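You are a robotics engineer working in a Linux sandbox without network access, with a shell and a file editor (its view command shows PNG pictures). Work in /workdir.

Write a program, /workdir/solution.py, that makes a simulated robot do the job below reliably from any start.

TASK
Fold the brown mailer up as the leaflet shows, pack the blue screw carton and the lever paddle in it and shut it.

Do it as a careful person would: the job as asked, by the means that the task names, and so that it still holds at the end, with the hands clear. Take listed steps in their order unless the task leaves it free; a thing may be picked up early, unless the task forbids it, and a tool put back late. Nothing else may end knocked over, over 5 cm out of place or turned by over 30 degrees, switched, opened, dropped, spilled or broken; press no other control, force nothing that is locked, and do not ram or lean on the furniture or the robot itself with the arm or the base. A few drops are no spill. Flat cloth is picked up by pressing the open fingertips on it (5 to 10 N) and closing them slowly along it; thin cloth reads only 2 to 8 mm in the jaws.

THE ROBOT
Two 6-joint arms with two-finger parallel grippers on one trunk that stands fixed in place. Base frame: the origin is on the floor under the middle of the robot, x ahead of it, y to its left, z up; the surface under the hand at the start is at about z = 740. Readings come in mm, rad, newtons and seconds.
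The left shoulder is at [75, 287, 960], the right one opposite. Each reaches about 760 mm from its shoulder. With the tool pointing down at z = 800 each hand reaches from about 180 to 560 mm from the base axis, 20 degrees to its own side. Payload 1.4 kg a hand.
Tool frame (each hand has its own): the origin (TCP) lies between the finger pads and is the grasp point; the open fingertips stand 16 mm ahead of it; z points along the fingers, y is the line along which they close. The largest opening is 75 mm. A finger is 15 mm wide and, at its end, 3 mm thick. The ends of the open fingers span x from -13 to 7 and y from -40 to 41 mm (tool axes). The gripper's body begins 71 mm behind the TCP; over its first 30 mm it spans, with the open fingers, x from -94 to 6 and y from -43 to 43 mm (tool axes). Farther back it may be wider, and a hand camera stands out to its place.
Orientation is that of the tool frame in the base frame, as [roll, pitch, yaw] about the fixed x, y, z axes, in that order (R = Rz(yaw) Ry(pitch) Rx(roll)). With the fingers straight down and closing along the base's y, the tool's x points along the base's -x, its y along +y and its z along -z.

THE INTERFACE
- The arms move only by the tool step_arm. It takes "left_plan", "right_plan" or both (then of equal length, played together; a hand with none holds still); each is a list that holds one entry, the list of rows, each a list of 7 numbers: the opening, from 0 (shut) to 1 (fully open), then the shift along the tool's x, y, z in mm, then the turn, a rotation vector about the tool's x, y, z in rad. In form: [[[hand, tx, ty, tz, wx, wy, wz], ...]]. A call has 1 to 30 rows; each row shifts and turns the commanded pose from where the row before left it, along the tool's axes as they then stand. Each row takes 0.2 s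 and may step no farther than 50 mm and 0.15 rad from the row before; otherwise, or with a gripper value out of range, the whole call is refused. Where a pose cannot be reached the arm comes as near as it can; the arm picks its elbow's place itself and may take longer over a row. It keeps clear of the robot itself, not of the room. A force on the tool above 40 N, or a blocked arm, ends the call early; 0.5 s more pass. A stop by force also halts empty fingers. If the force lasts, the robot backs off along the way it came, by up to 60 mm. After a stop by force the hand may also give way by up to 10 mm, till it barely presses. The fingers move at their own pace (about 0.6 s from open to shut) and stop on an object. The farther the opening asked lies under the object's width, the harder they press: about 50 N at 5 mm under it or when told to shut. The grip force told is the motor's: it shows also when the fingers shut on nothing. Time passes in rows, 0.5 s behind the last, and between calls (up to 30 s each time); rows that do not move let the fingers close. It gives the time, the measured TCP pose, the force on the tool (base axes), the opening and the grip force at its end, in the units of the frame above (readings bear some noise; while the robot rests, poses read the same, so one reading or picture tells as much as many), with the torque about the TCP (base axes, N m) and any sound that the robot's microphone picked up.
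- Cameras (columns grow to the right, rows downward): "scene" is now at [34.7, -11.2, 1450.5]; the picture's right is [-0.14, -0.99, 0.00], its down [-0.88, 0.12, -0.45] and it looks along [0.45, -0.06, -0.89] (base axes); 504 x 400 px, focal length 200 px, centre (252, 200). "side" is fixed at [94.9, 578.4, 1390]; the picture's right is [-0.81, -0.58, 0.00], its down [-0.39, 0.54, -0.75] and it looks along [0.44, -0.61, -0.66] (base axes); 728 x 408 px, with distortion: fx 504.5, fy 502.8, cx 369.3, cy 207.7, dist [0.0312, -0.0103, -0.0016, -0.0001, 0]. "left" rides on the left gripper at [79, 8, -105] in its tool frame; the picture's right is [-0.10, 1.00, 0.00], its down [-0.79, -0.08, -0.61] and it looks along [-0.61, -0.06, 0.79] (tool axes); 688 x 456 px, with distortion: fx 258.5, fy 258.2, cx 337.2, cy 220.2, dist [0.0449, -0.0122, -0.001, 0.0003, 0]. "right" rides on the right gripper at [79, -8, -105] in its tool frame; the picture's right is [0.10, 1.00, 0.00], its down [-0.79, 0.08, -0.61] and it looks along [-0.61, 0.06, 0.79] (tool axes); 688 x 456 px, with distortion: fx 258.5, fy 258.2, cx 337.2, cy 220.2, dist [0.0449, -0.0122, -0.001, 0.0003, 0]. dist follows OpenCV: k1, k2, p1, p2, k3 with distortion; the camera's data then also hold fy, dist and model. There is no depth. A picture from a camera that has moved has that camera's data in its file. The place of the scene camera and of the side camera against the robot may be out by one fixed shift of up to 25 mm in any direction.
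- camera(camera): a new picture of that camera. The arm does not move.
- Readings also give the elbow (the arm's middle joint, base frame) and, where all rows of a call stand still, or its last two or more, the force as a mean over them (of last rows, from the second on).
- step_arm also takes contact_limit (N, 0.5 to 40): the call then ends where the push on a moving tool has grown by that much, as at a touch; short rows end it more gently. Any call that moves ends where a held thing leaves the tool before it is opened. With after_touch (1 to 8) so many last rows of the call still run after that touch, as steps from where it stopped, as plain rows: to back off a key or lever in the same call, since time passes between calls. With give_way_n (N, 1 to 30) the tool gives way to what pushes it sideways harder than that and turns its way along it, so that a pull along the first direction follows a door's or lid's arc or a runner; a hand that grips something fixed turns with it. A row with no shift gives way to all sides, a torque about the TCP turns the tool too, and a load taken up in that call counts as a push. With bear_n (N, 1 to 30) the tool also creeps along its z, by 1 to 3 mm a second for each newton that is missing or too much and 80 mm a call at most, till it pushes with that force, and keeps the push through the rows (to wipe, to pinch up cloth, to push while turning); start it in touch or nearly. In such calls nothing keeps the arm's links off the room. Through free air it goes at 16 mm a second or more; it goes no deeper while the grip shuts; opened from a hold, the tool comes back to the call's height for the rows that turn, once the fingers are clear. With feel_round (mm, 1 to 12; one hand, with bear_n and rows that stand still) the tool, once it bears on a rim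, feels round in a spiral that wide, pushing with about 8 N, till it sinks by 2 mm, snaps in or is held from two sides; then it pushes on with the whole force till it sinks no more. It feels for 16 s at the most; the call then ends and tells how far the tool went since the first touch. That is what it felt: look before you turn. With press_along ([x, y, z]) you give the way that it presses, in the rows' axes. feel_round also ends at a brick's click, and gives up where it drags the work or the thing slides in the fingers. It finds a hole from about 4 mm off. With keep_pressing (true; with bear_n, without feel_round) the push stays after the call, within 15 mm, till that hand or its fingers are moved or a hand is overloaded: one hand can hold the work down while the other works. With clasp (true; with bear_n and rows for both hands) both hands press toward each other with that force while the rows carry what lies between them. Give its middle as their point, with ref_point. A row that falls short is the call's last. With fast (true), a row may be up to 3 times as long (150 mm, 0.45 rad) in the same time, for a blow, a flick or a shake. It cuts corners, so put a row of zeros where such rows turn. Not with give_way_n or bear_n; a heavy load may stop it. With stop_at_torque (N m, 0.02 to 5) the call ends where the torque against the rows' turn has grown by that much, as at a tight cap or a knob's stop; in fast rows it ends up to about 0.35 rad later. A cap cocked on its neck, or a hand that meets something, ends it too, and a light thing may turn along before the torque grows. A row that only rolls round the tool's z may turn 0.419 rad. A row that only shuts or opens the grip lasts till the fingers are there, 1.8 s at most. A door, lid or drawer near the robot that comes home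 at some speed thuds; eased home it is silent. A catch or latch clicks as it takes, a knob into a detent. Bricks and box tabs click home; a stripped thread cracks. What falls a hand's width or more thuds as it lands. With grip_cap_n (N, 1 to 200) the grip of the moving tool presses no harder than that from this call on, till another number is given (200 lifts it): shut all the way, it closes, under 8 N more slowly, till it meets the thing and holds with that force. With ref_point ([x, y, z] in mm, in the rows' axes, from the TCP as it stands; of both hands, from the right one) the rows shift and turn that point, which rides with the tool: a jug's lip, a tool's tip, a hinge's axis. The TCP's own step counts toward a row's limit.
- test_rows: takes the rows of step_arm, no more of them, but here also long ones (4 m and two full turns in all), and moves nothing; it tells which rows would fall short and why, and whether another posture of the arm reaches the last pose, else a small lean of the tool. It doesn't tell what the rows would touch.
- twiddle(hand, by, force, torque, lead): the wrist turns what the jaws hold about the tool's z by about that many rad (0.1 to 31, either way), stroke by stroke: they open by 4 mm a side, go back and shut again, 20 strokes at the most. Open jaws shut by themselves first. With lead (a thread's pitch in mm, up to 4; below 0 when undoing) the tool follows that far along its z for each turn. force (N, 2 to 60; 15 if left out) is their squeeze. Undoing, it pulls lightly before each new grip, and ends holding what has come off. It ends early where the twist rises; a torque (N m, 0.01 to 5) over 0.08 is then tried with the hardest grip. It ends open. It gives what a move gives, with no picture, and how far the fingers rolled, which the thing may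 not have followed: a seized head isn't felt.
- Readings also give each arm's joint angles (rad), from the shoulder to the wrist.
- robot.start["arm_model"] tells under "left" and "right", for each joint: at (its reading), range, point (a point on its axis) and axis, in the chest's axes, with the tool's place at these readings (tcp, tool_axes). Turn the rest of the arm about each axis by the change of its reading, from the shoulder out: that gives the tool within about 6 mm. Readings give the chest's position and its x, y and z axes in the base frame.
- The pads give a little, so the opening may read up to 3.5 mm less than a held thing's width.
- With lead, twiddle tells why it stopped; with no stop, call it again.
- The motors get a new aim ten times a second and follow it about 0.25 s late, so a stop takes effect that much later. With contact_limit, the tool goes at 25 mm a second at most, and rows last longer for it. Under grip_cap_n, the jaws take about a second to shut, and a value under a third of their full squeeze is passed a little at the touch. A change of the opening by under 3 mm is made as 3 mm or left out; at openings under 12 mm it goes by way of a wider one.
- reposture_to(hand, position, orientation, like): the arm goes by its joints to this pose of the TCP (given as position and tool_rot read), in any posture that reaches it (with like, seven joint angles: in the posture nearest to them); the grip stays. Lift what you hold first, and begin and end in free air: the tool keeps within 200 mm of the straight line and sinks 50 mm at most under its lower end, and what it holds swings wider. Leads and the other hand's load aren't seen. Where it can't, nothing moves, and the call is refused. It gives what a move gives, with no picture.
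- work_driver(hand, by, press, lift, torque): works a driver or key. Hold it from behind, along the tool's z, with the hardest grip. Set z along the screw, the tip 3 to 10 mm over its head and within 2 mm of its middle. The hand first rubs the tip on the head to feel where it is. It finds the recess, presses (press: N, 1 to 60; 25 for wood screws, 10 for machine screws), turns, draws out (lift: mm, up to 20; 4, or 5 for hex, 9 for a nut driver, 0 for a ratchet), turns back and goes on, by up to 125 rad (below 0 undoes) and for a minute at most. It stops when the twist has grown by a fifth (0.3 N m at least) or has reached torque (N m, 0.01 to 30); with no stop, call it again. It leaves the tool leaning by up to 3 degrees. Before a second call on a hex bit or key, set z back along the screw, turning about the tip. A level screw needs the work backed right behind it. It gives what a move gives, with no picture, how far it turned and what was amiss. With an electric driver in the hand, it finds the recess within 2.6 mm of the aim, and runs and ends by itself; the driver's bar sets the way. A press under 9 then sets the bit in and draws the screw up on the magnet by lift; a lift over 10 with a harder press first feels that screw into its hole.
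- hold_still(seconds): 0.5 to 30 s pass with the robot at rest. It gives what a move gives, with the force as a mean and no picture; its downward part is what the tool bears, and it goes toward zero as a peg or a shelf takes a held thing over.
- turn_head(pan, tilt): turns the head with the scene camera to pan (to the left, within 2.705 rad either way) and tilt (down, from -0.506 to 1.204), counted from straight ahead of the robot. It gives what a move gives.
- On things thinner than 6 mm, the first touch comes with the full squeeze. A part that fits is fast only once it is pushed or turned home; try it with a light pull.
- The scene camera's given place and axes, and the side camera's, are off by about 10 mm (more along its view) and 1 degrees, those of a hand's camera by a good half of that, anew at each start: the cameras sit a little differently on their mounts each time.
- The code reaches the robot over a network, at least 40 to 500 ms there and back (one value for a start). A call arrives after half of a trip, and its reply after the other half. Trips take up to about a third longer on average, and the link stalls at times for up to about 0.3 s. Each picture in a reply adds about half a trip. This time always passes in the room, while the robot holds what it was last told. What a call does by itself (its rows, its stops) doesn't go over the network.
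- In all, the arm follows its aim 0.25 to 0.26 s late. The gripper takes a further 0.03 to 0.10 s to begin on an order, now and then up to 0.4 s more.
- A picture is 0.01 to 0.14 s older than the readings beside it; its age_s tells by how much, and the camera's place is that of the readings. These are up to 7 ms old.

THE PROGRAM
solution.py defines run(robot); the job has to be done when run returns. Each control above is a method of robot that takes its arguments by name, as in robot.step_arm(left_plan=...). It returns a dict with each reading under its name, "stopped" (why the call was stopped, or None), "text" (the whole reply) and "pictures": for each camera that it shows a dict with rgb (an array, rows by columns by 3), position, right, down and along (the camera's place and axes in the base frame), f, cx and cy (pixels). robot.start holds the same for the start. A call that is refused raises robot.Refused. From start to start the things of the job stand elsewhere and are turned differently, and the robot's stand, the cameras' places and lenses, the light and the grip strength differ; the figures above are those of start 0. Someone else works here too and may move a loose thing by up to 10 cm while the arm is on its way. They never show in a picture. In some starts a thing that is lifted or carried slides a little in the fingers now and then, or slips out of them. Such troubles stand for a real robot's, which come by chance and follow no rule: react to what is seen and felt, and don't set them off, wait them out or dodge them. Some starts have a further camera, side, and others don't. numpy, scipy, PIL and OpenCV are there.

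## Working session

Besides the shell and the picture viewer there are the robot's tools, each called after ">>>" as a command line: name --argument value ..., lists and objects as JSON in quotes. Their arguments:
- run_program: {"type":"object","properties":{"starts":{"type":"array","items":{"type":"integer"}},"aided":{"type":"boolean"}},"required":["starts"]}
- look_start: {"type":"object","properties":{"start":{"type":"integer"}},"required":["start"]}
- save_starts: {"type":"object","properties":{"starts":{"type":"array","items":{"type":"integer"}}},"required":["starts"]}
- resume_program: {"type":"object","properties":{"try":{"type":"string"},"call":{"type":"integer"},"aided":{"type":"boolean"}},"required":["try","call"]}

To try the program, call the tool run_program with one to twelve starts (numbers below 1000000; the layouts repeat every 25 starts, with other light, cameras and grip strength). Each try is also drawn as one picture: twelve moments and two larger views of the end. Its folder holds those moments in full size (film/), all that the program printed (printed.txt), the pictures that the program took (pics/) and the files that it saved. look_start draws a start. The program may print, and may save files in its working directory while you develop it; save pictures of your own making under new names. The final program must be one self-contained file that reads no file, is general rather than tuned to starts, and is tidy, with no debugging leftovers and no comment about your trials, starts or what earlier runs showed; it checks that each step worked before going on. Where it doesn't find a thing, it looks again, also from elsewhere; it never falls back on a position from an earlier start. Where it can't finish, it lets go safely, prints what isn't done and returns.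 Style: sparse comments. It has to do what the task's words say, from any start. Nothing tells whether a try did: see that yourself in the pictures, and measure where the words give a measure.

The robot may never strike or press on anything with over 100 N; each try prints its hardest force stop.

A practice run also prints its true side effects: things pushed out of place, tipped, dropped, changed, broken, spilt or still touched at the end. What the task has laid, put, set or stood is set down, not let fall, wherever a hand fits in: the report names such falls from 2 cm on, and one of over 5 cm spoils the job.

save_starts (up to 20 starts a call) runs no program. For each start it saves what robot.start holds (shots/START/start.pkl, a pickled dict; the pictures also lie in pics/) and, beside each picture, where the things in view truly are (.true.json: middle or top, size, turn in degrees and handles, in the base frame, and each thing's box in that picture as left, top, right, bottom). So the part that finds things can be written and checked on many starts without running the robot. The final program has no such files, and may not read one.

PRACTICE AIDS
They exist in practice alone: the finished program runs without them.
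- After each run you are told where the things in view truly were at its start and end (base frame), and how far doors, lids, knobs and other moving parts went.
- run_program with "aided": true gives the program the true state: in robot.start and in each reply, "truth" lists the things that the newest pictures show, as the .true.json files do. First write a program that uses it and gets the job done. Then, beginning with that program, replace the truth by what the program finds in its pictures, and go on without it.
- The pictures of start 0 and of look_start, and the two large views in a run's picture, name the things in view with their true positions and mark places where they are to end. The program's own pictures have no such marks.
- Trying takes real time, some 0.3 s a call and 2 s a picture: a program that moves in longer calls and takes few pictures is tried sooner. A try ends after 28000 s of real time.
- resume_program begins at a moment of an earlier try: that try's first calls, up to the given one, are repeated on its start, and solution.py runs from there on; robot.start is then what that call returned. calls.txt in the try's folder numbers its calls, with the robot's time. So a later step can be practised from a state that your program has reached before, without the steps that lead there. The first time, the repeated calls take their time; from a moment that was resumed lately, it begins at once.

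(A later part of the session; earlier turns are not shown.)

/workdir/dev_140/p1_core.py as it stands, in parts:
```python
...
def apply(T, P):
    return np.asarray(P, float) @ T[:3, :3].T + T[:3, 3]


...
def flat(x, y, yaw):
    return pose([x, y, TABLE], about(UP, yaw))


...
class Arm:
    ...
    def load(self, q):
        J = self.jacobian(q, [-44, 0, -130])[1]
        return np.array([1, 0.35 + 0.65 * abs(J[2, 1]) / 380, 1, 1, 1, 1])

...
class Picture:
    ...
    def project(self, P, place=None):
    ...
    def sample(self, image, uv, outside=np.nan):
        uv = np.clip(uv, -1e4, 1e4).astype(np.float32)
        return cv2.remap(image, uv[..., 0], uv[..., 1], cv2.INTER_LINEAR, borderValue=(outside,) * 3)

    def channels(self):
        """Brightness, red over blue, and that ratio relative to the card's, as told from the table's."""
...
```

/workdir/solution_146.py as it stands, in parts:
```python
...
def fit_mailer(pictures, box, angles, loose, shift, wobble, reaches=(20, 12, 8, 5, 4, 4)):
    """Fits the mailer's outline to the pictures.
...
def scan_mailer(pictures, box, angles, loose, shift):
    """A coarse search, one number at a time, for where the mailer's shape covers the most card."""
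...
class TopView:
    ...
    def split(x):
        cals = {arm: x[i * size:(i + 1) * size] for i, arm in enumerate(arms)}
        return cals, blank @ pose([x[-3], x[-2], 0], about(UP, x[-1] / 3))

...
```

```bash
cd /workdir && sed -n 1,300p dev/p2_see.py; cat ends.py
```

```text
# ---------------------------------------------------------------- the mailer's panels
# The mailer's frame: origin under the middle of its floor, x to its right, y toward the lid.

HALF_DEPTH = 56.5


def mirrored(half):
    return half + [(-x, y) for x, y in half[::-1]]


def panel_table():
    """For each panel: its parent, a point on its crease, the way it points when flat, its outline."""
    panels = {
        "floor": (None, (0, 0), 0, mirrored([(93.2, -56.5), (93.2, 56.5)])),
        "front": ("floor", (0, -56.5), -90, mirrored([(3, -111.5), (8, -115), (10, -121.4), (90, -121.4), (90, -56.5)])),
        "back": ("floor", (0, 56.5), 90, mirrored([(90, 56.5), (90, 121.4)])),
        "lid": ("back", (0, 121.4), 90, mirrored([(82.3, 121.4), (82.3, 231.1)])),
        "tuck": ("lid", (0, 231.1), 90, mirrored([(77, 231.1), (77, 270), (71.5, 283.5), (58, 289.5)])),
    }
    ear = [(90, 59.5), (141, 59.5), (141, 104), (120, 117.5), (90, 118.5)]
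    wing = [(82.3, 124), (100, 129.5), (110, 137), (125, 153), (138, 170), (138, 204), (82.3, 223)]
    inner = [(165.2, 54), (227.5, 51), (227.5, 41), (230.3, 39), (230.3, 21), (227.5, 19)]
    for s in (1, -1):
        for name, parent, (x, y), shape in (
                ("front ear", "front", (90, -89), [(x, -y) for x, y in ear]), ("back ear", "back", (90, 89), ear),
                ("wing", "lid", (82.3, 187), wing),
                ("outer", "floor", (93.2, 0), [(93.2, -58), (158.4, -58), (158.4, 58), (93.2, 58)]),
                ("rim", ("outer", s), (158.4, 0), [(158.4, -54.4), (165.2, -54.3), (165.2, 54.3), (158.4, 54.4)]),
                ("inner", ("rim", s), (165.2, 0), inner + [(x, -y) for x, y in inner[::-1]])):
            panels[name, s] = (parent, (s * x, y), 90 - 90 * s, [(s * x, y) for x, y in shape])
    return panels


PANELS = panel_table()


def crease(name):
    """A crease's frame on the flat blank: x points along the flap, z up, the origin in mid card."""
    _, (x, y), way, _ = PANELS[name]
    return pose([x, y, CARD / 2], about(UP, way))


CREASES = {name: (crease(name), inv(crease(name))) for name in PANELS}


def folded(angles):
    """Where each panel is, in the mailer's frame, for these crease angles."""
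    places = {None: np.eye(4)}
    for name, (parent, *_) in PANELS.items():
        c, s = np.cos(np.radians(angles.get(name, 0))), np.sin(np.radians(angles.get(name, 0)))
        there, back = CREASES[name]
        places[name] = places[parent] @ there @ np.array([[c, 0, -s, 0], [0, 1, 0, 0], [s, 0, c, 0], [0, 0, 0, 1]]) @ back
    del places[None]
    return places


def lineage(name):
    return [name, *lineage(PANELS[name][0])] if name else []


def edge_samples():
    """Points in mid card along all outlines: their panel, place and direction."""
    rows = []
    for k, shape in enumerate(OUTLINES):
        for a, b in zip(shape, np.roll(shape, -1, 0)):
            count = int(np.linalg.norm(b - a) / 5)
            rows += [(k, a + (b - a) * (i + 0.5) / count, unit(b - a)) for i in range(count)]
    return map(np.array, zip(*rows))


def flat_map():
    """Which panel lies at each half millimetre of the flat blank."""
    labels = np.full((1200, 1200), 255, np.uint8)
    for k, shape in enumerate(OUTLINES):
        cv2.fillPoly(labels, [np.round((shape[:, :2] + 300) * 32).astype(np.int32)], k, shift=4)
    return labels


NAMES = list(PANELS)
OUTLINES = [np.array([(x, y, CARD / 2) for x, y in PANELS[name][3]]) for name in NAMES]
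OWNER, EDGE_POINTS, EDGE_WAYS = edge_samples()
FLAT_MAP = flat_map()


def placed(box, angles):
    return box @ np.array(list(folded(angles).values()))


def first_hit(places, eye, rays):
    """How many of its own lengths each ray goes before it meets card."""
    depth = np.full(len(rays), np.inf)
    for k, T in enumerate(places):
        origin, way = apply(inv(T), eye), rays @ T[:3, :3]
        for z in (0, CARD):
            s = (z - origin[2]) / np.where(np.abs(way[:, 2]) < 1e-6, 1e-6, way[:, 2])
            x, y = np.clip((origin[:2] + s[:, None] * way[:, :2] + 300) * 2 + 0.5, 0, 1199).astype(int).T
            depth = np.where((s > 0) & (FLAT_MAP[y, x] == k), np.minimum(depth, s), depth)
    return depth


def silhouette(places, eye):
    """The mailer's outline as seen from eye: points, their outward directions and their panels."""
    R, owner = np.tile(places[OWNER, :3, :3], (2, 1, 1)), np.tile(OWNER, 2)
    points = np.einsum("nij,nj->ni", R, np.tile(EDGE_POINTS, (2, 1))) + places[owner, :3, 3]
    out = unit(np.cross(points - eye, np.einsum("nij,nj->ni", R, np.r_[EDGE_WAYS, -EDGE_WAYS])))
    points += R[:, :, 2] * np.sign((R[:, :, 2] * out).sum(1, keepdims=True)) * CARD / 2
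    for step in (0.9, 6):
        free = np.isinf(first_hit(places, eye, points + step * out - eye))
        points, out, owner = points[free], out[free], owner[free]
    return points, out, owner


# ---------------------------------------------------------------- finding things

def find_edges(picture, camera, points, out, reach):
    """How many mm further out the step from card to background lies; where none shows, nan."""
    uv = picture.project(points, camera)
    across = picture.project(points + out, camera) - uv
    scale = np.linalg.norm(across, axis=1) + 1e-6
    span = np.clip(np.ceil(reach * np.median(scale)), 2, 40)
    steps = np.arange(-span - 3, span + 3.1, 0.5)
    light, red, tone = (picture.sample(c, uv[:, None] + unit(across)[:, None] * steps[:, None]) for c in picture.channels())
    drop = np.nan_to_num(red[:, 4:-8] - red[:, 8:-4])
    fits = (tone[:, :-12] > -0.22) & (tone[:, 12:] < -0.36) & (light[:, 12:] > 0.72 * light[:, :-12])
    score = np.where(fits, drop, 0)
    rows, best = np.arange(len(uv)), np.clip(score.argmax(1), 1, score.shape[1] - 2)
    a, b, c = (drop[rows, best + k] for k in (-1, 0, 1))
    offset = steps[6:-6][best] + 0.5 * np.clip(0.5 * (a - c) / np.minimum(a - 2 * b + c, -1e-3), -1, 1)
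    good = (score[rows, best] > 6) & ((points - camera[:3, 3]) @ camera[:3, 2] > 30)
    return np.where(good, offset / scale, np.nan), scale


Fit = namedtuple("Fit", "box angles cameras covariance share")


def fit_mailer(pictures, box, angles, loose, shift, wobble, reaches=(20, 12, 8, 5, 4, 4)):
    """Fits the mailer's outline to the pictures.

    loose, shift and wobble tell how far some creases (degrees), the mailer (mm) and each camera (mm) may be off.
    """
    count = 3 + len(loose)
    spread = np.r_[shift, shift, shift / 2, list(loose.values()), np.kron(wobble, [1, 1, 1, 3, 3, 3])] + 1e-3
    moves = np.array([[crease in lineage(name) for crease in loose] for name in NAMES], float)
    x = np.zeros(len(spread))

    def state():
        return (box @ pose([x[0], x[1], 0], about(UP, x[2])), {**angles, **{n: angles.get(n, 0) + d for n, d in zip(loose, x[3:])}},
                [p.place @ nudge(d) for p, d in zip(pictures, x[count:].reshape(-1, 6))])

    for reach in reaches:
        B, bent, cameras = state()
        places = placed(B, bent)
        hinges = [places[NAMES.index(name)] @ CREASES[name][0] for name in loose]
        rows, offsets, noise = [], [], []
        for i, (picture, camera) in enumerate(zip(pictures, cameras)):
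            points, out, owner = silhouette(places, camera[:3, 3])
            offset, scale = find_edges(picture, camera, points, out, reach)
            J = np.zeros((len(points), len(x)))
            J[:, :2] = out @ box[:3, :2]
            J[:, 2] = np.radians(np.cross(points - B[:3, 3], out)[:, 2])
            for k, H in enumerate(hinges):
                J[:, 3 + k] = np.radians(np.cross(points - H[:3, 3], out) @ -H[:3, 1]) * moves[owner, k]
            J[:, count + 6 * i:][:, :6] = -np.c_[out @ camera[:3, :3], np.cross(points - camera[:3, 3], out) @ camera[:3, :3] / 1000]
            rows.append(J), offsets.append(offset), noise.append(np.hypot(0.5, 0.25 / scale))
        found = np.isfinite(np.concatenate(offsets))
        J, offset, noise = (np.concatenate(v)[found] for v in (rows, offsets, noise))
        step = np.zeros(len(x))
        for slack in (1, 0.5, 0.25, 0.25):
            weight = 0.25 / (noise ** 2 + (reach / 16) ** 2) / (1 + ((offset - J @ step) / (noise + reach * slack)) ** 2) ** 2
            covariance = np.linalg.inv(J.T @ (J * weight[:, None]) + np.diag(spread ** -2.0))
            step = covariance @ (J.T @ (weight * offset) - x / spread ** 2)
        x += step
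    return Fit(*state(), covariance, (np.abs(offset - J @ step) < 2.5 * noise).sum() / len(found))


def overlap(pictures, box, angles):
    """How much card, less how much table, the mailer would cover in the pictures (cm²)."""
    corners = [apply(T, shape) for T, shape in zip(placed(box, angles), OUTLINES)]
    ends, total = np.cumsum([len(c) for c in corners])[:-1], 0
    for picture in pictures:
        kinds, zoom = picture.kinds()
        mask = np.zeros(kinds.shape, np.uint8)
        pixels = np.clip((picture.project(np.concatenate(corners)) + 0.5) * zoom - 0.5, -2000, 2000)
        for shape in np.split(np.round(pixels * 16).astype(np.int32), ends):
            cv2.fillPoly(mask, [shape], 1, shift=4)
        total += kinds[mask > 0].sum() * (np.linalg.norm(picture.place[:3, 3] - box[:3, 3]) / picture.focal[0] / zoom) ** 2 / 100
    return total


def scan_mailer(pictures, box, angles, loose, shift):
    """A coarse search, one number at a time, for where the mailer's shape covers the most card."""
    spread = np.array([shift, shift, shift / 2, *loose.values()], float)

    def state(x):
        return box @ pose([x[0], x[1], 0], about(UP, x[2])), {**angles, **{n: angles.get(n, 0) + d for n, d in zip(loose, x[3:])}}

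    x = np.zeros(len(spread))
    for width in (3, 2, 1):
        for k in np.argsort(-spread, kind="stable")[:(spread >= 4).sum()]:
            tries = [x + d * spread[k] * np.eye(len(x))[k] for d in np.linspace(-width, width, 15)]
            x = max(tries, key=lambda t: overlap(pictures, *state(t)) - ((t / spread) ** 2).sum())
    return state(x)


class TopView:
    """A picture laid out on a level plane; what it does not show, or what the gripper may hide, is nan."""

    def __init__(self, picture, z, x, y, size):
        self.size = size
        X, Y = np.meshgrid(np.arange(*x, size), np.arange(*y, size), indexing="ij")
        self.points = np.stack([X, Y, np.full(X.shape, z)], -1)
        uv = picture.project(self.points)
        if picture.arm:
            uv[uv[..., 1] > picture.project(TIP, picture.arm.mount)[1] + 10] = -1
        self.light, _, self.tone = (picture.sample(c, uv) for c in picture.channels())

    def spread(self, image, operation, mm):
        return cv2.morphologyEx(np.nan_to_num(image).astype(np.float32), operation, np.ones((2 * int(mm / self.size) + 1,) * 2, np.uint8))

    def search(self, inside, shapes, border, smear=(0, 0)):
        """The best place and turn for a flat shape on the map inside, with a score up to 1."""
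        half = int((max(np.linalg.norm(shape[:, :2], axis=1).max() for shape in shapes) + border + np.hypot(*smear)) / self.size) + 1
        likeness = np.pad(np.where(np.isnan(self.tone), 0, 2.0 * inside - 1), half).astype(np.float32)
        best = (-np.inf, None)
        for yaw in range(0, 360, 4):
            mask = np.zeros((2 * half + 1,) * 2, np.uint8)
            for shape in shapes:
                for t in (-1, 0, 1):
                    corners = (shape[:, :2] @ about(UP, yaw)[:2, :2].T + t * np.array(smear)) / self.size + half
                    cv2.fillPoly(mask, [np.round(corners[:, ::-1] * 16).astype(np.int32)], 1, shift=4)
            ring = self.spread(mask, cv2.MORPH_DILATE, border) - mask
            match = cv2.matchTemplate(likeness, (0.6 * mask / mask.sum() - 0.4 * ring / ring.sum()).astype(np.float32), cv2.TM_CCORR)
            i, j = np.unravel_index(match.argmax(), match.shape)
            if match[i, j] > best[0]:
                best = (match[i, j], flat(*self.points[i, j, :2], yaw))
        return best


def search_blank(picture):
    view = TopView(picture, TABLE, (50, 1000), (-750, 750), 6)
    score, place = view.search(view.tone > -0.25, OUTLINES, 18)
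    return place if score > 0.6 else None


def table_edges(picture):
    """How far ahead the table begins, and how far it reaches to the left (1) and right (-1)."""
    view = TopView(picture, TABLE, (140, 720), (-900, 900), 3)
    bare = view.spread((view.tone < -0.55) & (view.light > 60), cv2.MORPH_OPEN, 9)
    share, across = bare.mean(1), view.points[0, bare.sum(0) > 15, 1]
    return view.points[np.argmax(share > 0.4 * share.max()), 0, 0], {1: across.max(), -1: -across.min()}


def blue_and_white(view):
    grey = ~((view.tone < -0.56) | (view.tone > -0.25))
    floor = view.spread(view.spread(grey, cv2.MORPH_OPEN, 28), cv2.MORPH_DILATE, 3) > 0
    label = grey & ~floor & (view.light > 60) & (view.spread(view.tone < -0.84, cv2.MORPH_DILATE, 75) > 0)
    return view.spread((view.tone < -0.76) | label, cv2.MORPH_CLOSE, 4)


def dark(view):
    return (view.light < 0.65 * view.spread(view.light, cv2.MORPH_CLOSE, 30)) & (view.tone > -0.85) & (view.tone < -0.15)


# hold: where along it the jaws take it; squeeze: their force; slot: its place across the box.
Item = namedtuple("Item", "name width height outline looks hold squeeze slot")
CARTON = Item("screw carton", 46, 21, np.array(mirrored([(37.5, -23), (37.5, 23)])), blue_and_white, 0, 12, -30)
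PADDLE = Item("lever paddle", 37, 17, np.array(mirrored([(7, -42), (8, -17), (18, 4), (18, 35), (12, 42)]))[:, ::-1], dark, 12, 20, 35)


def search_item(picture, item, x, y):
    """Where the item lies within these bounds, or None."""
    view = TopView(picture, TABLE + item.height / 2, x, y, 3 if x[1] - x[0] > 300 else 1.5)
    ray = view.points.mean((0, 1)) - picture.place[:3, 3]
    score, place = view.search(item.looks(view), [item.outline], 9, ray[:2] / ray[2] * item.height * 0.4)
    note('search', item.name, round(score * 100), place[:2, 3], yaw_of(place))
    return place if score > 0.55 else None


def fingertip_pixels(pictures):
    """Where the two open fingertips are in a hand camera: they stay dark whatever lies behind."""
    bright = np.percentile([cv2.GaussianBlur(p.rgb.max(2).astype(np.float32), (0, 0), 0.6) for p in pictures], 60, axis=0)
    found = []
    for side in (-1, 1):
        u, v = pictures[0].project([5, side * 39.3, 14.8], pictures[0].arm.mount).astype(int)
        window = bright[v - 45:v + 60, u - 45:u + 45]
        level = (np.percentile(window[-25:], 15) + np.median(window[:25])) / 2
        _, labels = cv2.connectedComponents((window < level).astype(np.uint8))
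        rows, columns = np.nonzero(labels == np.bincount(labels[-1], labels[-1] > 0).argmax())
        end = rows < rows.min() + 5
        if rows.min() == 0 or end.sum() > 60:
            return None
        found.append([u - 45 + columns[end].mean(), v - 45 + rows[end].mean()])
    return np.array(found)


def calibrate(arms, views, tips, blank):
    """Fits both arms' errors to hand pictures of the blank, and gives the blank's place.

"""ends.py RUN : the last close-up of each try of a run"""
import sys,glob,cv2,numpy as np
ims=[]
for d in sorted(glob.glob(f'/workdir/runs/{sys.argv[1]}_*')):
    f=sorted(glob.glob(d+'/pics/*_right.png'))[-1]; im=cv2.imread(f)[10:250,170:510]
    im=(255*(im/255.)**0.7).astype(np.uint8); cv2.putText(im,d.split('start')[-1],(5,22),0,0.8,(0,255,255),2); ims.append(im)
ims+=[ims[0]*0]*(-len(ims)%4)
cv2.imwrite('/workdir/v/ends.jpg',np.vstack([np.hstack(ims[i:i+4]) for i in range(0,len(ims),4)]))
```

```bash
cd /workdir && cat dev/p1_core.py | sed -n 1,420p; ls; cat runs/146_start203/pics/580_right.json
```

```text
"""Folds the roll-end mailer, packs the screw carton and the lever paddle, and shuts the lid."""
import re
from collections import namedtuple
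from contextlib import suppress

import cv2
import numpy as np
from scipy.optimize import least_squares
from scipy.spatial.transform import Rotation

TABLE = 740.0
CARD = 3.0
JOINTS = [0, 1, 3, 4, 5, 6]
STIFFNESS = np.array([80, 80, 80, 10, 10, 10.0])
TIP = np.array([1.5, 0, 16.0])
BENT_ELBOW = 0.9  # with a straighter elbow the joints' friction reads as a large force
PLATFORM = (170, 890)  # how far ahead and how high the robot's platform stands
UP = np.array([0, 0, 1.0])


class Failed(Exception):
    pass


class Stopped(Failed):
    """A hand pressed too hard, or fell short of its aim."""

    def __init__(self, why, rows_left):
        super().__init__(why)
        self.short, self.cramped, self.rows_left = "reach" in why, "body" in why, rows_left


# ---------------------------------------------------------------- geometry

def turn(v):
    return Rotation.from_rotvec(v).as_matrix()


def turn_of(R):
    return Rotation.from_matrix(R).as_rotvec()


def about(axis, degrees):
    return turn(np.radians(degrees) * np.asarray(axis, float))


def pose(p=(0, 0, 0), R=None):
    T = np.eye(4)
    T[:3, 3] = p
    if R is not None:
        T[:3, :3] = R
    return T


def inv(T):
    return pose(-T[:3, :3].T @ T[:3, 3], T[:3, :3].T)


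def apply(T, P):
    return np.asarray(P, float) @ T[:3, :3].T + T[:3, 3]


def nudge(x):
    return pose(x[:3], turn(np.asarray(x[3:6]) / 1000))


def flat(x, y, yaw):
    return pose([x, y, TABLE], about(UP, yaw))


def yaw_of(T):
    return np.degrees(np.arctan2(T[1, 0], T[0, 0]))


def wrap(degrees):
    return (degrees + 180) % 360 - 180


def facing(heading=0, pitch=0, roll=0):
    """Fingers down, camera looking along heading; pitch swings them that way, roll to its left."""
    return about(UP, heading) @ about([1, 0, 0], roll) @ about([0, -1, 0], pitch) @ np.diag([-1.0, 1, -1])


def raised(T, dz):
    return pose(T[:3, 3] + dz * UP, T[:3, :3])


def between(A, B, t):
    R = A[:3, :3] @ turn(turn_of(A[:3, :3].T @ B[:3, :3]) * t)
    return pose(A[:3, 3] + (B[:3, 3] - A[:3, 3]) * t, R)


def gap(A, B):
    return np.linalg.norm(A[:3, 3] - B[:3, 3]), np.linalg.norm(turn_of(A[:3, :3].T @ B[:3, :3]))


def moved(A, B):
    distance, angle = gap(A, B)
    return distance + 120 * angle


def unit(v):
    v = np.asarray(v, float)
    return v / (np.linalg.norm(v, axis=-1, keepdims=True) + 1e-9)


# ---------------------------------------------------------------- arms

class Arm:
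    """One arm: its kinematics, its calibration and its joint friction."""

    SPREAD = np.array([10, 10, 8, 15, 15, 15, 20, 30, 30, 45, 35, 25, 5, 5, 8, 12, 12, 12, 2, 1.5, 1.5])
    PRIOR = np.r_[np.zeros(18), 4, 1.5, 1.5]

    def __init__(self, name, start):
        self.name, self.side = name, 1 if name == "left" else -1
        model = start["arm_model"][name]
        chest = pose(start["chest position"], np.array(start["chest axes"]).T)
        self.zero = np.array(model["at"])[JOINTS]
        self.range = np.array(model["range"])[JOINTS]
        self.points = apply(chest, np.array(model["point"])[JOINTS])
        self.axes = unit(np.array(model["axis"])[JOINTS] @ chest[:3, :3].T)
        self.home = chest @ pose(model["tcp"], Rotation.from_matrix(np.array(model["tool_axes"]).T).as_matrix())
        self.mount = inv(self.home) @ Picture(start["pictures"][name]).place
        self.cal = self.PRIOR.copy()
        self.q, self.aim = self.zero.copy(), self.zero.copy()
        self.sent = self.home.copy()
        self.drag = {1: np.array([6, 21, 12, 19, 19, 15.0]) / 1000, -1: np.array([-6, -26, -19, -19, -19, -15.0]) / 1000}
        self.grip, self.press, self.grasp = 1.0, 0, None
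        self.opening = 75.0
        self.goal = self.tip()

    def chain(self, q):
        T, axes, points = np.eye(4), [], []
        for R, p, a in zip(turn(self.axes * (q - self.zero)[:, None]), self.points, self.axes):
            axes.append(T[:3, :3] @ a)
            points.append(T[:3, :3] @ p + T[:3, 3])
            T = T @ pose(p - R @ p, R)
        return T @ self.home, np.array(axes), np.array(points)

    def jacobian(self, q, point=(0, 0, 0)):
        T, axes, points = self.chain(q)
        T = T @ pose(point)
        return T, np.vstack([np.cross(axes, T[:3, 3] - points).T, axes.T])

    def footing(self, cal):
        centre = pose([400, 0, 800])
        return centre @ nudge(cal[:6]) @ inv(centre)

    def lag(self):
        return self.aim - self.q

    def links(self, q=None, lag=None, cal=None):
        """Joint angles of the links: the readings, less the gears' play, plus the offsets."""
        q, lag = self.q if q is None else q, self.lag() if lag is None else lag
        cal = self.cal if cal is None else cal
        return q + (cal[6:12] - np.r_[cal[18:21], 0, 0, 0] * np.tanh(lag / 0.005)) / 1000

    def tool(self, q=None, lag=None, cal=None):
        cal = self.cal if cal is None else cal
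        return self.footing(cal) @ self.chain(self.links(q, lag, cal))[0]

    def tip(self):
        return self.tool() @ pose(TIP)

    def camera(self, q=None, lag=None, cal=None):
        cal = self.cal if cal is None else cal
        return self.tool(q, lag, cal) @ self.mount @ nudge(cal[12:18])

    def solve(self, T, q):
        """Link angles that put the fingertips at T, and how far they miss."""
        T = inv(self.footing(self.cal)) @ T
        limits = self.range + self.cal[6:12, None] / 1000 + [0.05, -0.05]
        limits[2, 0] = BENT_ELBOW
        weight = np.array([1, 1, 1, 200, 200, 200.0])
        for _ in range(50):
            F, J = self.jacobian(q, TIP)
            error = np.r_[T[:3, 3] - F[:3, 3], turn_of(T[:3, :3] @ F[:3, :3].T)] * weight
            if np.linalg.norm(error) < 0.05:
                break
            J = J * weight[:, None]
            for _ in range(2):
                step = np.linalg.solve(J.T @ J + 25 * np.eye(6), J.T @ error)
                blocked = (q <= limits[:, 0]) & (step < 0) | (q >= limits[:, 1]) & (step > 0)
                if not blocked.any():
                    break
                J[:, blocked] = 0
            if np.abs(step).max() < 1e-5:
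                break
            q = np.clip(q + step * min(1, 0.4 / np.abs(step).max()), limits[:, 0], limits[:, 1])
        return q, np.linalg.norm(error)

    def reaches(self, T, berth=0):
        q, miss = self.solve(T, self.links())
        return miss < 1 and self.clears(q, berth)

    def clears(self, q, berth):
        """Whether camera and wrist are clear of the robot's own platform."""
        F, axes, points = self.chain(q)
        wrist = apply(F, [-44, 0, -166])
        parts = np.array([(F @ self.mount)[:3, 3], wrist, points[3], wrist + 68 * unit(axes[4] * (axes[4] @ (points[4] - wrist)))])
        return np.all(np.linalg.norm(np.maximum(parts[:, ::2] - PLATFORM, 0), axis=1) - berth > (22, 36, 36, 36))

    def bearing(self, spot):
        d = np.asarray(spot)[:2] - self.points[0, :2]
        return np.degrees(np.arctan2(d[1], d[0]))

    def leaning(self, spot, heading, lean=0, sway=0, room=0):
        """A pose with the fingers leant away from the shoulder, and further if the reach needs it."""
        out = about(UP, self.bearing(spot))
        for extra in range(0, 70, 3):
            T = pose(spot, out @ about([1, 0, 0], sway) @ about([0, -1, 0], lean + extra) @ out.T @ facing(heading))
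            if self.reaches(T) and self.reaches(raised(T, room)):
                return T
        raise Failed(f"the {self.name} hand cannot reach {np.round(spot)}")

    def eased(self, T):
        """T, tipped away from the shoulder as far as the reach needs."""
        axis = about(UP, self.bearing(T[:3, 3])) @ [0, -1, 0]
        for extra in range(0, 70, 3):
            P = pose(T[:3, 3], about(axis, extra) @ T[:3, :3])
            if self.reaches(raised(P, 10)):
                return P
        raise Failed(f"the {self.name} hand cannot reach {np.round(T[:3, 3])}")

    def near(self, T):
        """The reachable pose that is nearest to T."""
        return self.footing(self.cal) @ self.chain(self.solve(T, self.links())[0])[0] @ pose(TIP)

    def above(self, T, height):
        return self.eased(raised(T, TABLE + height - T[2, 3]))

    def load(self, q):
        J = self.jacobian(q, [-44, 0, -130])[1]
        return np.array([1, 0.35 + 0.65 * abs(J[2, 1]) / 380, 1, 1, 1, 1])

    def strength(self, T, most=30):
        """How hard the soft joints can press down at T before the arm counts as blocked."""
        q = self.solve(T, self.links())[0]
        J = self.jacobian(q, TIP)[1]
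        give = J[:3] @ (J[2] / 1000 / STIFFNESS)
        return min(most, 100 / np.linalg.norm(give))

    def aims(self, path, pushes):
        """Motor aims along a path of fingertip poses, leading each joint by its friction."""
        q = self.links()
        extreme, way, out = q.copy(), np.zeros(6), []
        slack = np.array([1.2, 1.5, 1.5, 3, 4, 6]) / 1000
        play = np.r_[self.cal[18:21], 0, 0, 0] / 1000
        for T, push in zip(path, pushes):
            q, miss = self.solve(T, q)
            if miss > 12:
                raise Failed(f"the {self.name} hand cannot reach {np.round(T[:3, 3])}")
            moved = q - extreme
            way = np.where(np.abs(moved) > slack, np.sign(moved), way)
            extreme = np.where(moved * way > 0, q, extreme)
            ahead, behind = self.drag[1] * self.load(q) + play, self.drag[-1] * self.load(q) - play
            lead = np.where(way > 0, ahead, np.where(way < 0, behind, np.clip(self.lag(), 0.6 * behind, 0.6 * ahead)))
            lead += self.jacobian(q, TIP)[1][:len(push)].T @ push / 1000 / STIFFNESS
            out.append(np.clip(q - self.cal[6:12] / 1000 + lead, self.range[:, 0] + 0.004, self.range[:, 1] - 0.004))
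        self.way = way
        return out

    def learn(self, before):
        """Updates the friction from a move through free air."""
        lag = self.lag() / self.load(self.q)
        for j in range(6):
            way = int(self.way[j])
            if way and (self.q[j] - before[j]) * way > 0.004 and 0.3 < lag[j] / self.drag[way][j] < 2.2:
                self.drag[way][j] += 0.3 * (lag[j] - self.drag[way][j])


class Rig:
    """Both arms and the cameras."""

    def __init__(self, robot):
        self.robot = robot
        self.left, self.right = Arm("left", robot.start), Arm("right", robot.start)
        self.arms = (self.left, self.right)
        self.clicks = 0

    def arm_at(self, side):
        return self.left if side > 0 else self.right

    def take(self, reply):
        for arm in self.arms:
            arm.q = np.array(reply[arm.name + "_joint angles"])[JOINTS]
            arm.opening = reply[arm.name + "_opening"]
        self.clicks += str(reply.get("heard")).count("click")
        return reply

    def send(self, aims, grips=None, carrying=False, **options):
        """Plays motor aims, one per row, for one or both arms."""
        grips = grips or {}
        rows, last, origin = {arm: [] for arm in aims}, {arm: arm.sent for arm in aims}, []
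        for i in range(max(map(len, aims.values()))):
            new = {arm: arm.chain(q[min(i, len(q) - 1)])[0] for arm, q in aims.items()}
            parts = 1 + max(int(max(d / 49, a / 0.147)) for d, a in (gap(last[arm], new[arm]) for arm in aims))
            for arm in aims:
                if arm in grips:
                    arm.grip = np.clip(grips[arm][min(i, len(grips[arm]) - 1)], 0, 1)
                steps = [between(last[arm], new[arm], k / parts) for k in range(parts + 1)]
                for A, B in zip(steps, steps[1:]):
                    D = inv(A) @ B
                    rows[arm].append([float(v) for v in np.r_[arm.grip, D[:3, 3], turn_of(D[:3, :3])]])
            last, origin = new, origin + [i] * parts
        for k in range(0, len(origin), 30):
            reply = self.take(self.robot.step_arm(**{arm.name + "_plan": [r[k:k + 30]] for arm, r in rows.items()}, **options))
            trouble = reply["stopped"] or next((f"{key}: {reply[key]}" for key in reply if "out of reach" in key), None)
            if not trouble:
                continue
            holders = [arm for arm in self.arms if arm.press and arm not in aims and reply["stopped"]]
            for arm in aims:
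                self.anchor(arm, reply)
            self.resync(self.arms if reply["stopped"] else aims)
            for arm in holders:
                self.bear(arm, arm.press)
            row = re.search(r"rows? (\d+)", trouble)
            i = origin[min(k + int(row[1]) - 1 if row else k + 29, len(origin) - 1)]
            if "left the tool" in trouble and carrying:
                raise Failed("the hand has lost its load")
            if not ("left the tool" in trouble or any(arm.name in trouble for arm in holders)):
                raise Stopped(trouble, origin[-1] + 1 - i)
            aims, grips = ({arm: v[min(i, len(v) - 1):] for arm, v in d.items()} for d in (aims, grips))
            return self.send(aims, grips, carrying, **options)
        for arm, q in aims.items():
            arm.sent, arm.aim = last[arm], q[-1]

    def bear(self, arm, force):
        """Presses down where the fingertips stand, and keeps that up."""
        arm.press = 0
        for share in (0.6, 1, 1):
            self.follow({arm: [arm.tip()]}, push={arm: -share * force * UP})
        arm.press = force

    def anchor(self, arm, reply):
        """Sets the arm's command to its reading, since it is not known after rows that were cut short."""
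        with suppress(self.robot.Refused):
            self.robot.reposture_to(hand=arm.name, position=reply[arm.name + "_position"],
                                    orientation=reply[arm.name + "_tool_rot"], like=reply[arm.name + "_joint angles"])

    def resync(self, arms):
        for arm in arms:
            arm.aim, arm.sent = arm.q.copy(), arm.chain(arm.q)[0]
            arm.goal = arm.tip()

    def follow(self, paths, push=None, grips=None, free=False, rest=1, chances=2, **options):
        """Takes the fingertips along paths (a pose per row), pushing with the given forces, or with less after an overload."""
        aims, before, forces = {}, {}, {}
        for arm, path in paths.items():
            force = (push or {}).get(arm, np.zeros(3))
            forces[arm] = np.broadcast_to(force, (len(path), np.shape(force)[-1]))
            aims[arm] = arm.aims(path, forces[arm])
            aims[arm] += aims[arm][-1:] * rest
            before[arm] = arm.q
        try:
            self.send(aims, grips, **options)
        except Stopped as stop:
            if not push:  # out of reach, or the joints' friction has read as a force
                misses = {arm: [moved(arm.goal, T) for T in path] for arm, path in paths.items()}
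                onward = {arm: path[min(np.argmin(misses[arm]) + 3, len(path) - 1):] for arm, path in paths.items()}
                if stop.short and max(miss[-1] for miss in misses.values()) < 20:
                    return
                if chances:
                    grips = grips and {arm: v[-1:] for arm, v in grips.items()}
                    detour = {arm: [arm.near(pose([25, 0, 10]) @ arm.goal)] * (stop.cramped and arm.name in str(stop)) for arm in paths}
                    paths = {arm: self.line(arm.goal, detour[arm] + path, 40 if stop.short else 10) for arm, path in onward.items()}
                    return self.follow(paths, None, grips, False, rest, (chances - 1) * stop.short, **options)
            if not (chances and push and len(paths) == 1):
                raise
            i = min(len(aims[arm]) - stop.rows_left, len(path) - 1)
            ramp = self.line(arm.goal, [path[i]] * 3, 6)
            shares = np.clip(np.arange(len(ramp) + len(path) - i) - len(ramp) + 3, 0, 4)[:, None] / 5
            rows = np.r_[[i] * len(ramp), i:len(path)]
            grips = grips and {arm: [grips[arm][min(k, len(grips[arm]) - 1)] for k in rows]}
            return self.follow({arm: ramp + path[i:]}, {arm: shares * forces[arm][rows]}, grips, False, rest, chances - 1, **options)
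        for arm, path in paths.items():
            arm.goal = path[-1]
            if free:
                arm.learn(before[arm])

    def line(self, start, poses, step):
        path = []
        for B in poses:
            distance, angle = gap(start, B)
            count = max(1, int(np.ceil(max(distance / step, angle / min(0.13, step / 100)))))
            path += [between(start, B, (i + 1) / count) for i in range(count)]
            start = B
        return path

    def move(self, goals, step=40, free=True, exact=0, **options):
        """Straight lines through one or more poses for each arm; exact is a tolerance in mm."""
        paths = {arm: self.line(arm.goal, T if isinstance(T, list) else [T], step) for arm, T in goals.items()}
        self.follow(paths, free=free, **options)
        for _ in range(3 if exact else 0):
            off = {arm: [arm.goal] for arm in goals if gap(arm.tip(), arm.goal)[0] > exact}
            if not off:
                break
            self.trim(off)

    def travel(self, goals, **options):
        """Goes by the joints, rising on the way where the fingertips would dip."""
        paths = {}
        for arm, poses in goals.items():
            paths[arm], start = [], arm.goal
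            a = arm.solve(start, arm.links())[0]
            for end in poses if isinstance(poses, list) else [poses]:
                b = arm.solve(end, a)[0]
                distance, angle = gap(start, end)
                count = 1 + int(max(distance / 40, angle / 0.125))
                for t in np.arange(1, count) / count:
                    T = arm.footing(arm.cal) @ arm.chain(a + (b - a) * t)[0] @ pose(TIP)
                    lifted = raised(T, max(0, min(start[2, 3], end[2, 3]) - T[2, 3]))
                    paths[arm].append(lifted if arm.solve(lifted, a + (b - a) * t)[1] < 5 else T)
                paths[arm].append(end)
                a, start = b, end
        self.follow(paths, free=True, **options)

    def trim(self, arms):
        aims = {}
b.py
build.py
built.py
chk.sh
dev
dev_076
dev_078
dev_085
dev_094
dev_098
dev_100
dev_106
dev_111
dev_118
dev_123
dev_125
dev_140
dry.py
ears.py
ends.py
exp.py
exp_latch.py
full.py
geo.py
l.sh
l2.sh
last.sh
latch.py
lay.py
mres.py
p.py
packed.py
patch_a.py
patch_b.py
patch_c.py
pics
res.sh
runs
shots
side.sh
solution.py
solution_106.py
solution_111.py
solution_118.py
solution_122.py
solution_124.py
solution_125.py
solution_140.py
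solution_141.py
solution_146.py
start0
strip.py
summ.py
t1.py
t2.py
t3.py
v
{"position": [424.2, -438.9, 967.0], "right": [-0.9679, 0.2418, -0.0689], "down": [0.027, 0.3724, 0.9277], "along": [0.25, 0.896, -0.367], "f": 258.5, "cx": 337.2, "cy": 220.2, "fy": 258.2, "dist": [0.0449, -0.0122, -0.001, 0.0003, 0], "model": "radial", "age_s": 0.096}
```

```bash
cd /workdir && sed -n 420,500p dev/p1_core.py; cat > wedge.py <<'E'
import sys,glob,json,numpy as np,cv2
from PIL import Image
sys.path.insert(0,'/workdir')
import solution_146 as S
from multiprocessing import Pool
A={"back":90,"front":89,"lid":90,"tuck":88}
for s in (1,-1): A.update({("back ear",s):90,("front ear",s):90,("outer",s):89.6,("rim",s):89,("inner",s):90,("wing",s):103})
def one(d):
    f=sorted(glob.glob(d+'/pics/*_right.png'))[-1]
    j=json.load(open(f[:-3]+'json')); j['rgb']=np.array(Image.open(f).convert('RGB'))
    p=S.Picture(j)
    best=max((S.fit_mailer([p],*S.scan_mailer([p],S.flat(x,y,-90),A,{},25),{},15,[2]) for x in (440,480) for y in (-20,40)),key=lambda f:f.share)
    out=[]
    for shift in (0,):
        y,z=np.meshgrid(np.arange(-48,-8,2.),np.arange(20,84,1.))
        pts=S.apply(best.box,np.stack([np.full(y.shape,85.),y,z],-1))
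        L=p.sample(p.channels()[0],p.project(pts,best.cameras[0]))
        prof=np.nanmean(L,1)
        wall=np.median(prof[5:30])
    return d.split('/')[-1],best.share,prof[38:].min()/wall,20+38+prof[38:].argmin(),np.round(prof[38:60:2]/wall,1)
if __name__=='__main__':
    ds=[d for r in sys.argv[1:] for d in sorted(glob.glob(f'/workdir/runs/{r}_*'))]
    with Pool(4) as P:
        for r in P.map(one,ds): print('%s share %.2f min %.2f at %d'%r[:4],r[4])
E
nproc; timeout 550 python wedge.py 146 142 141
```

```text
        aims = {}
        for arm in arms:
            miss = arm.solve(arm.goal, arm.links())[0] - arm.links()
            fresh = arm.aims([arm.goal], np.zeros((1, 3)))[0]
            onward = (miss * arm.lag() > 0) & (np.abs(arm.lag()) > 0.5 * np.abs(fresh - arm.q - miss))
            aims[arm] = [np.where(onward, arm.aim + miss, fresh)] * 2
        self.send(aims)

    def jaws(self, grips, **options):
        self.send({arm: [arm.aim] * 2 for arm in grips}, {arm: [g] for arm, g in grips.items()}, **options)

    def look(self, arm=None):
        name = arm.name if arm else "scene"
        picture = Picture(self.robot.camera(camera=name)["pictures"][name])
        if arm:
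            T, J = arm.jacobian(arm.q)
            now = picture.place @ inv(arm.mount)
            arm.q = arm.q + np.linalg.solve(J, np.r_[now[:3, 3] - T[:3, 3], turn_of(now[:3, :3] @ T[:3, :3].T)])
            picture.arm, picture.q, picture.lag, picture.place = arm, arm.q.copy(), arm.lag(), arm.camera()
        return picture


# ---------------------------------------------------------------- pictures

class Picture:
    arm = cache = small = None

    def __init__(self, data):
        self.rgb = np.asarray(data["rgb"])
        self.focal = np.array([data["f"], data.get("fy", data["f"])])
        self.centre = np.array([data["cx"], data["cy"]])
        self.dist = np.array(data.get("dist", [0] * 5), float)
        axes = Rotation.from_matrix(np.array([data["right"], data["down"], data["along"]]).T).as_matrix()
        self.place = pose(data["position"], axes)

    def project(self, P, place=None):
        T = self.place if place is None else place
        c = (np.asarray(P, float) - T[:3, 3]) @ T[:3, :3]
        x, y = (c[..., i] / np.maximum(c[..., 2], 1e-2) for i in (0, 1))
        k1, k2, p1, p2, _ = self.dist
        r = np.minimum(x * x + y * y, 3.2)
        k = 1 + k1 * r + k2 * r * r
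        xy = np.stack([x * k + 2 * p1 * x * y + p2 * (r + 2 * x * x), y * k + p1 * (r + 2 * y * y) + 2 * p2 * x * y], -1)
        return self.centre + self.focal * xy

    def sample(self, image, uv, outside=np.nan):
        uv = np.clip(uv, -1e4, 1e4).astype(np.float32)
        return cv2.remap(image, uv[..., 0], uv[..., 1], cv2.INTER_LINEAR, borderValue=(outside,) * 3)

    def channels(self):
        """Brightness, red over blue, and that ratio relative to the card's, as told from the table's."""
        if self.cache is None:
            rgb = cv2.GaussianBlur(self.rgb.astype(np.float32), (0, 0), 0.7)
            light, red = rgb.mean(2) + 8, rgb[..., 0] - rgb[..., 2]
            warmth = np.where(light > 70, red / light, np.nan)
            table = self.sample(warmth, self.project(np.mgrid[340:660:8, -560:560:8, TABLE:TABLE + 1].T[0]))
            table = table[table < 0.05]
            self.cache = light, red, red / light - 0.64 - (np.percentile(table, 35) if table.size > 50 else -0.2)
        return self.cache

    def kinds(self):
        """A small map of the picture, 1 on card and -1 on the table, and its scale."""
        if self.small is None:
            light, _, tone = self.channels()
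            kinds = ((tone > -0.22) & (light > 30)) - 1.0 * ((tone < -0.55) & (light > 60))
            zoom = 0.5 if self.arm else 1
            self.small = cv2.resize(kinds, None, fx=zoom, fy=zoom, interpolation=cv2.INTER_AREA), zoom
        return self.small
2
146_start192 share 0.81 min 0.98 at 61 [1.1 1.  1.  1.4 1.8 1.9 1.9 1.9 1.8 1.8 1.8]
146_start193 share 1.00 min 0.97 at 59 [1.  1.  1.2 1.6 1.9 2.  2.  2.  2.  2.  2. ]
146_start194 share 0.83 min 1.00 at 58 [1.  1.  1.3 1.7 1.9 1.9 1.9 1.9 1.9 1.9 1.9]
146_start195 share 1.00 min 0.98 at 58 [1.  1.1 1.4 1.7 1.8 1.9 1.9 1.9 1.8 1.8 1.8]
146_start196 share 0.65 min 0.97 at 58 [1.  1.  1.4 1.8 1.9 2.  2.  2.  2.  2.  1.9]
146_start197 share 0.83 min 0.97 at 59 [1.  1.  1.3 1.7 1.9 2.  2.  2.  2.  2.  2. ]
146_start198 share 0.77 min 0.98 at 61 [1.  1.  1.  1.4 1.9 2.  2.  2.  2.  2.  2. ]
146_start199 share 0.75 min 0.98 at 59 [1.  1.  1.3 1.8 1.9 1.9 1.9 1.9 1.9 1.9 1.9]
146_start200 share 0.74 min 0.96 at 58 [1.  1.  1.4 1.8 1.9 2.  2.  2.  2.  2.  2. ]
146_start201 share 0.80 min 0.97 at 60 [1.  1.  1.1 1.5 1.8 1.9 1.9 1.9 1.9 1.9 1.9]
146_start202 share 0.77 min 0.98 at 60 [1.  1.  1.1 1.6 1.9 2.  2.  2.  2.  1.9 1.9]
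146_start203 share 0.85 min 0.58 at 71 [1.  1.  1.1 1.4 1.6 1.3 0.7 0.7 1.2 1.8 2. ]
142_start180 share 0.80 min 0.96 at 59 [1.  1.  1.2 1.7 1.9 2.  2.  1.9 1.9 1.9 1.9]
142_start181 share 0.99 min 0.97 at 59 [1.  1.  1.2 1.7 1.9 1.9 1.9 1.9 1.9 1.9 1.9]
142_start182 share 0.73 min 1.01 at 59 [1.  1.  1.3 1.6 1.9 2.  2.  2.  2.  2.  2. ]
142_start183 share 0.74 min 0.97 at 60 [1.  1.  1.1 1.5 1.8 1.9 2.  2.  1.9 1.9 1.9]
142_start184 share 0.84 min 0.99 at 58 [1.  1.  1.4 1.8 2.  2.  2.  2.  2.  2.  2. ]
142_start185 share 0.83 min 1.00 at 59 [1.  1.  1.2 1.5 1.8 1.9 1.9 1.9 1.9 1.9 1.8]
142_start186 share 0.83 min 0.98 at 58 [1.  1.1 1.5 1.8 1.9 2.  2.  2.  2.  2.  2. ]
142_start187 share 0.78 min 0.99 at 59 [1.  1.  1.2 1.7 1.9 2.  2.  2.  2.  1.9 1.9]
142_start188 share 0.83 min 0.99 at 58 [1.  1.  1.3 1.7 1.9 2.  2.  2.  2.  1.9 1.9]
142_start189 share 0.78 min 1.01 at 58 [1.  1.1 1.5 1.8 2.  2.  2.  2.  2.  2.  2. ]
142_start190 share 0.71 min 0.99 at 59 [1.  1.  1.2 1.7 1.9 2.  2.  1.9 1.9 1.9 1.9]
142_start191 share 0.61 min 1.00 at 60 [1.  1.  1.1 1.5 1.8 1.9 2.  2.  1.9 1.9 1.9]
141_start168 share 0.82 min 0.98 at 59 [1.  1.  1.3 1.7 1.9 2.  2.  2.  1.9 1.9 1.9]
141_start169 share 0.80 min 0.98 at 58 [1.  1.1 1.4 1.8 1.9 2.  2.  1.9 1.9 1.9 1.9]
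141_start170 share 0.82 min 0.99 at 59 [1.  1.  1.2 1.6 1.8 1.9 1.9 1.9 1.9 1.9 1.9]
141_start171 share 0.70 min 0.99 at 59 [1.  1.  1.3 1.8 2.  2.  2.  2.  2.  2.  2. ]
141_start172 share 0.95 min 0.99 at 59 [1.  1.  1.2 1.6 1.8 1.9 1.9 1.9 1.9 1.9 1.9]
141_start173 share 0.82 min 0.98 at 60 [1.  1.  1.2 1.6 1.9 2.  2.  2.  2.  2.  2. ]
141_start174 share 0.71 min 1.02 at 58 [1.  1.1 1.3 1.7 1.9 2.  2.  2.  2.  2.  1.9]
141_start175 share 0.79 min 0.97 at 59 [1.  1.  1.3 1.8 1.9 2.  2.  2.  2.  1.9 1.9]
141_start176 share 1.00 min 1.01 at 59 [1.  1.  1.2 1.6 1.9 2.  2.  2.  2.  2.  2. ]
141_start177 share 0.81 min 1.00 at 59 [1.  1.  1.2 1.6 1.9 2.  2.  2.  2.  2.  2. ]
141_start178 share 0.82 min 0.99 at 58 [1.  1.1 1.5 1.9 2.  2.  2.  2.  2.  2.  2. ]
141_start179 share 0.85 min 0.96 at 59 [1.  1.  1.3 1.9 2.  2.1 2.1 2.1 2.1 2.1 2.1]
```

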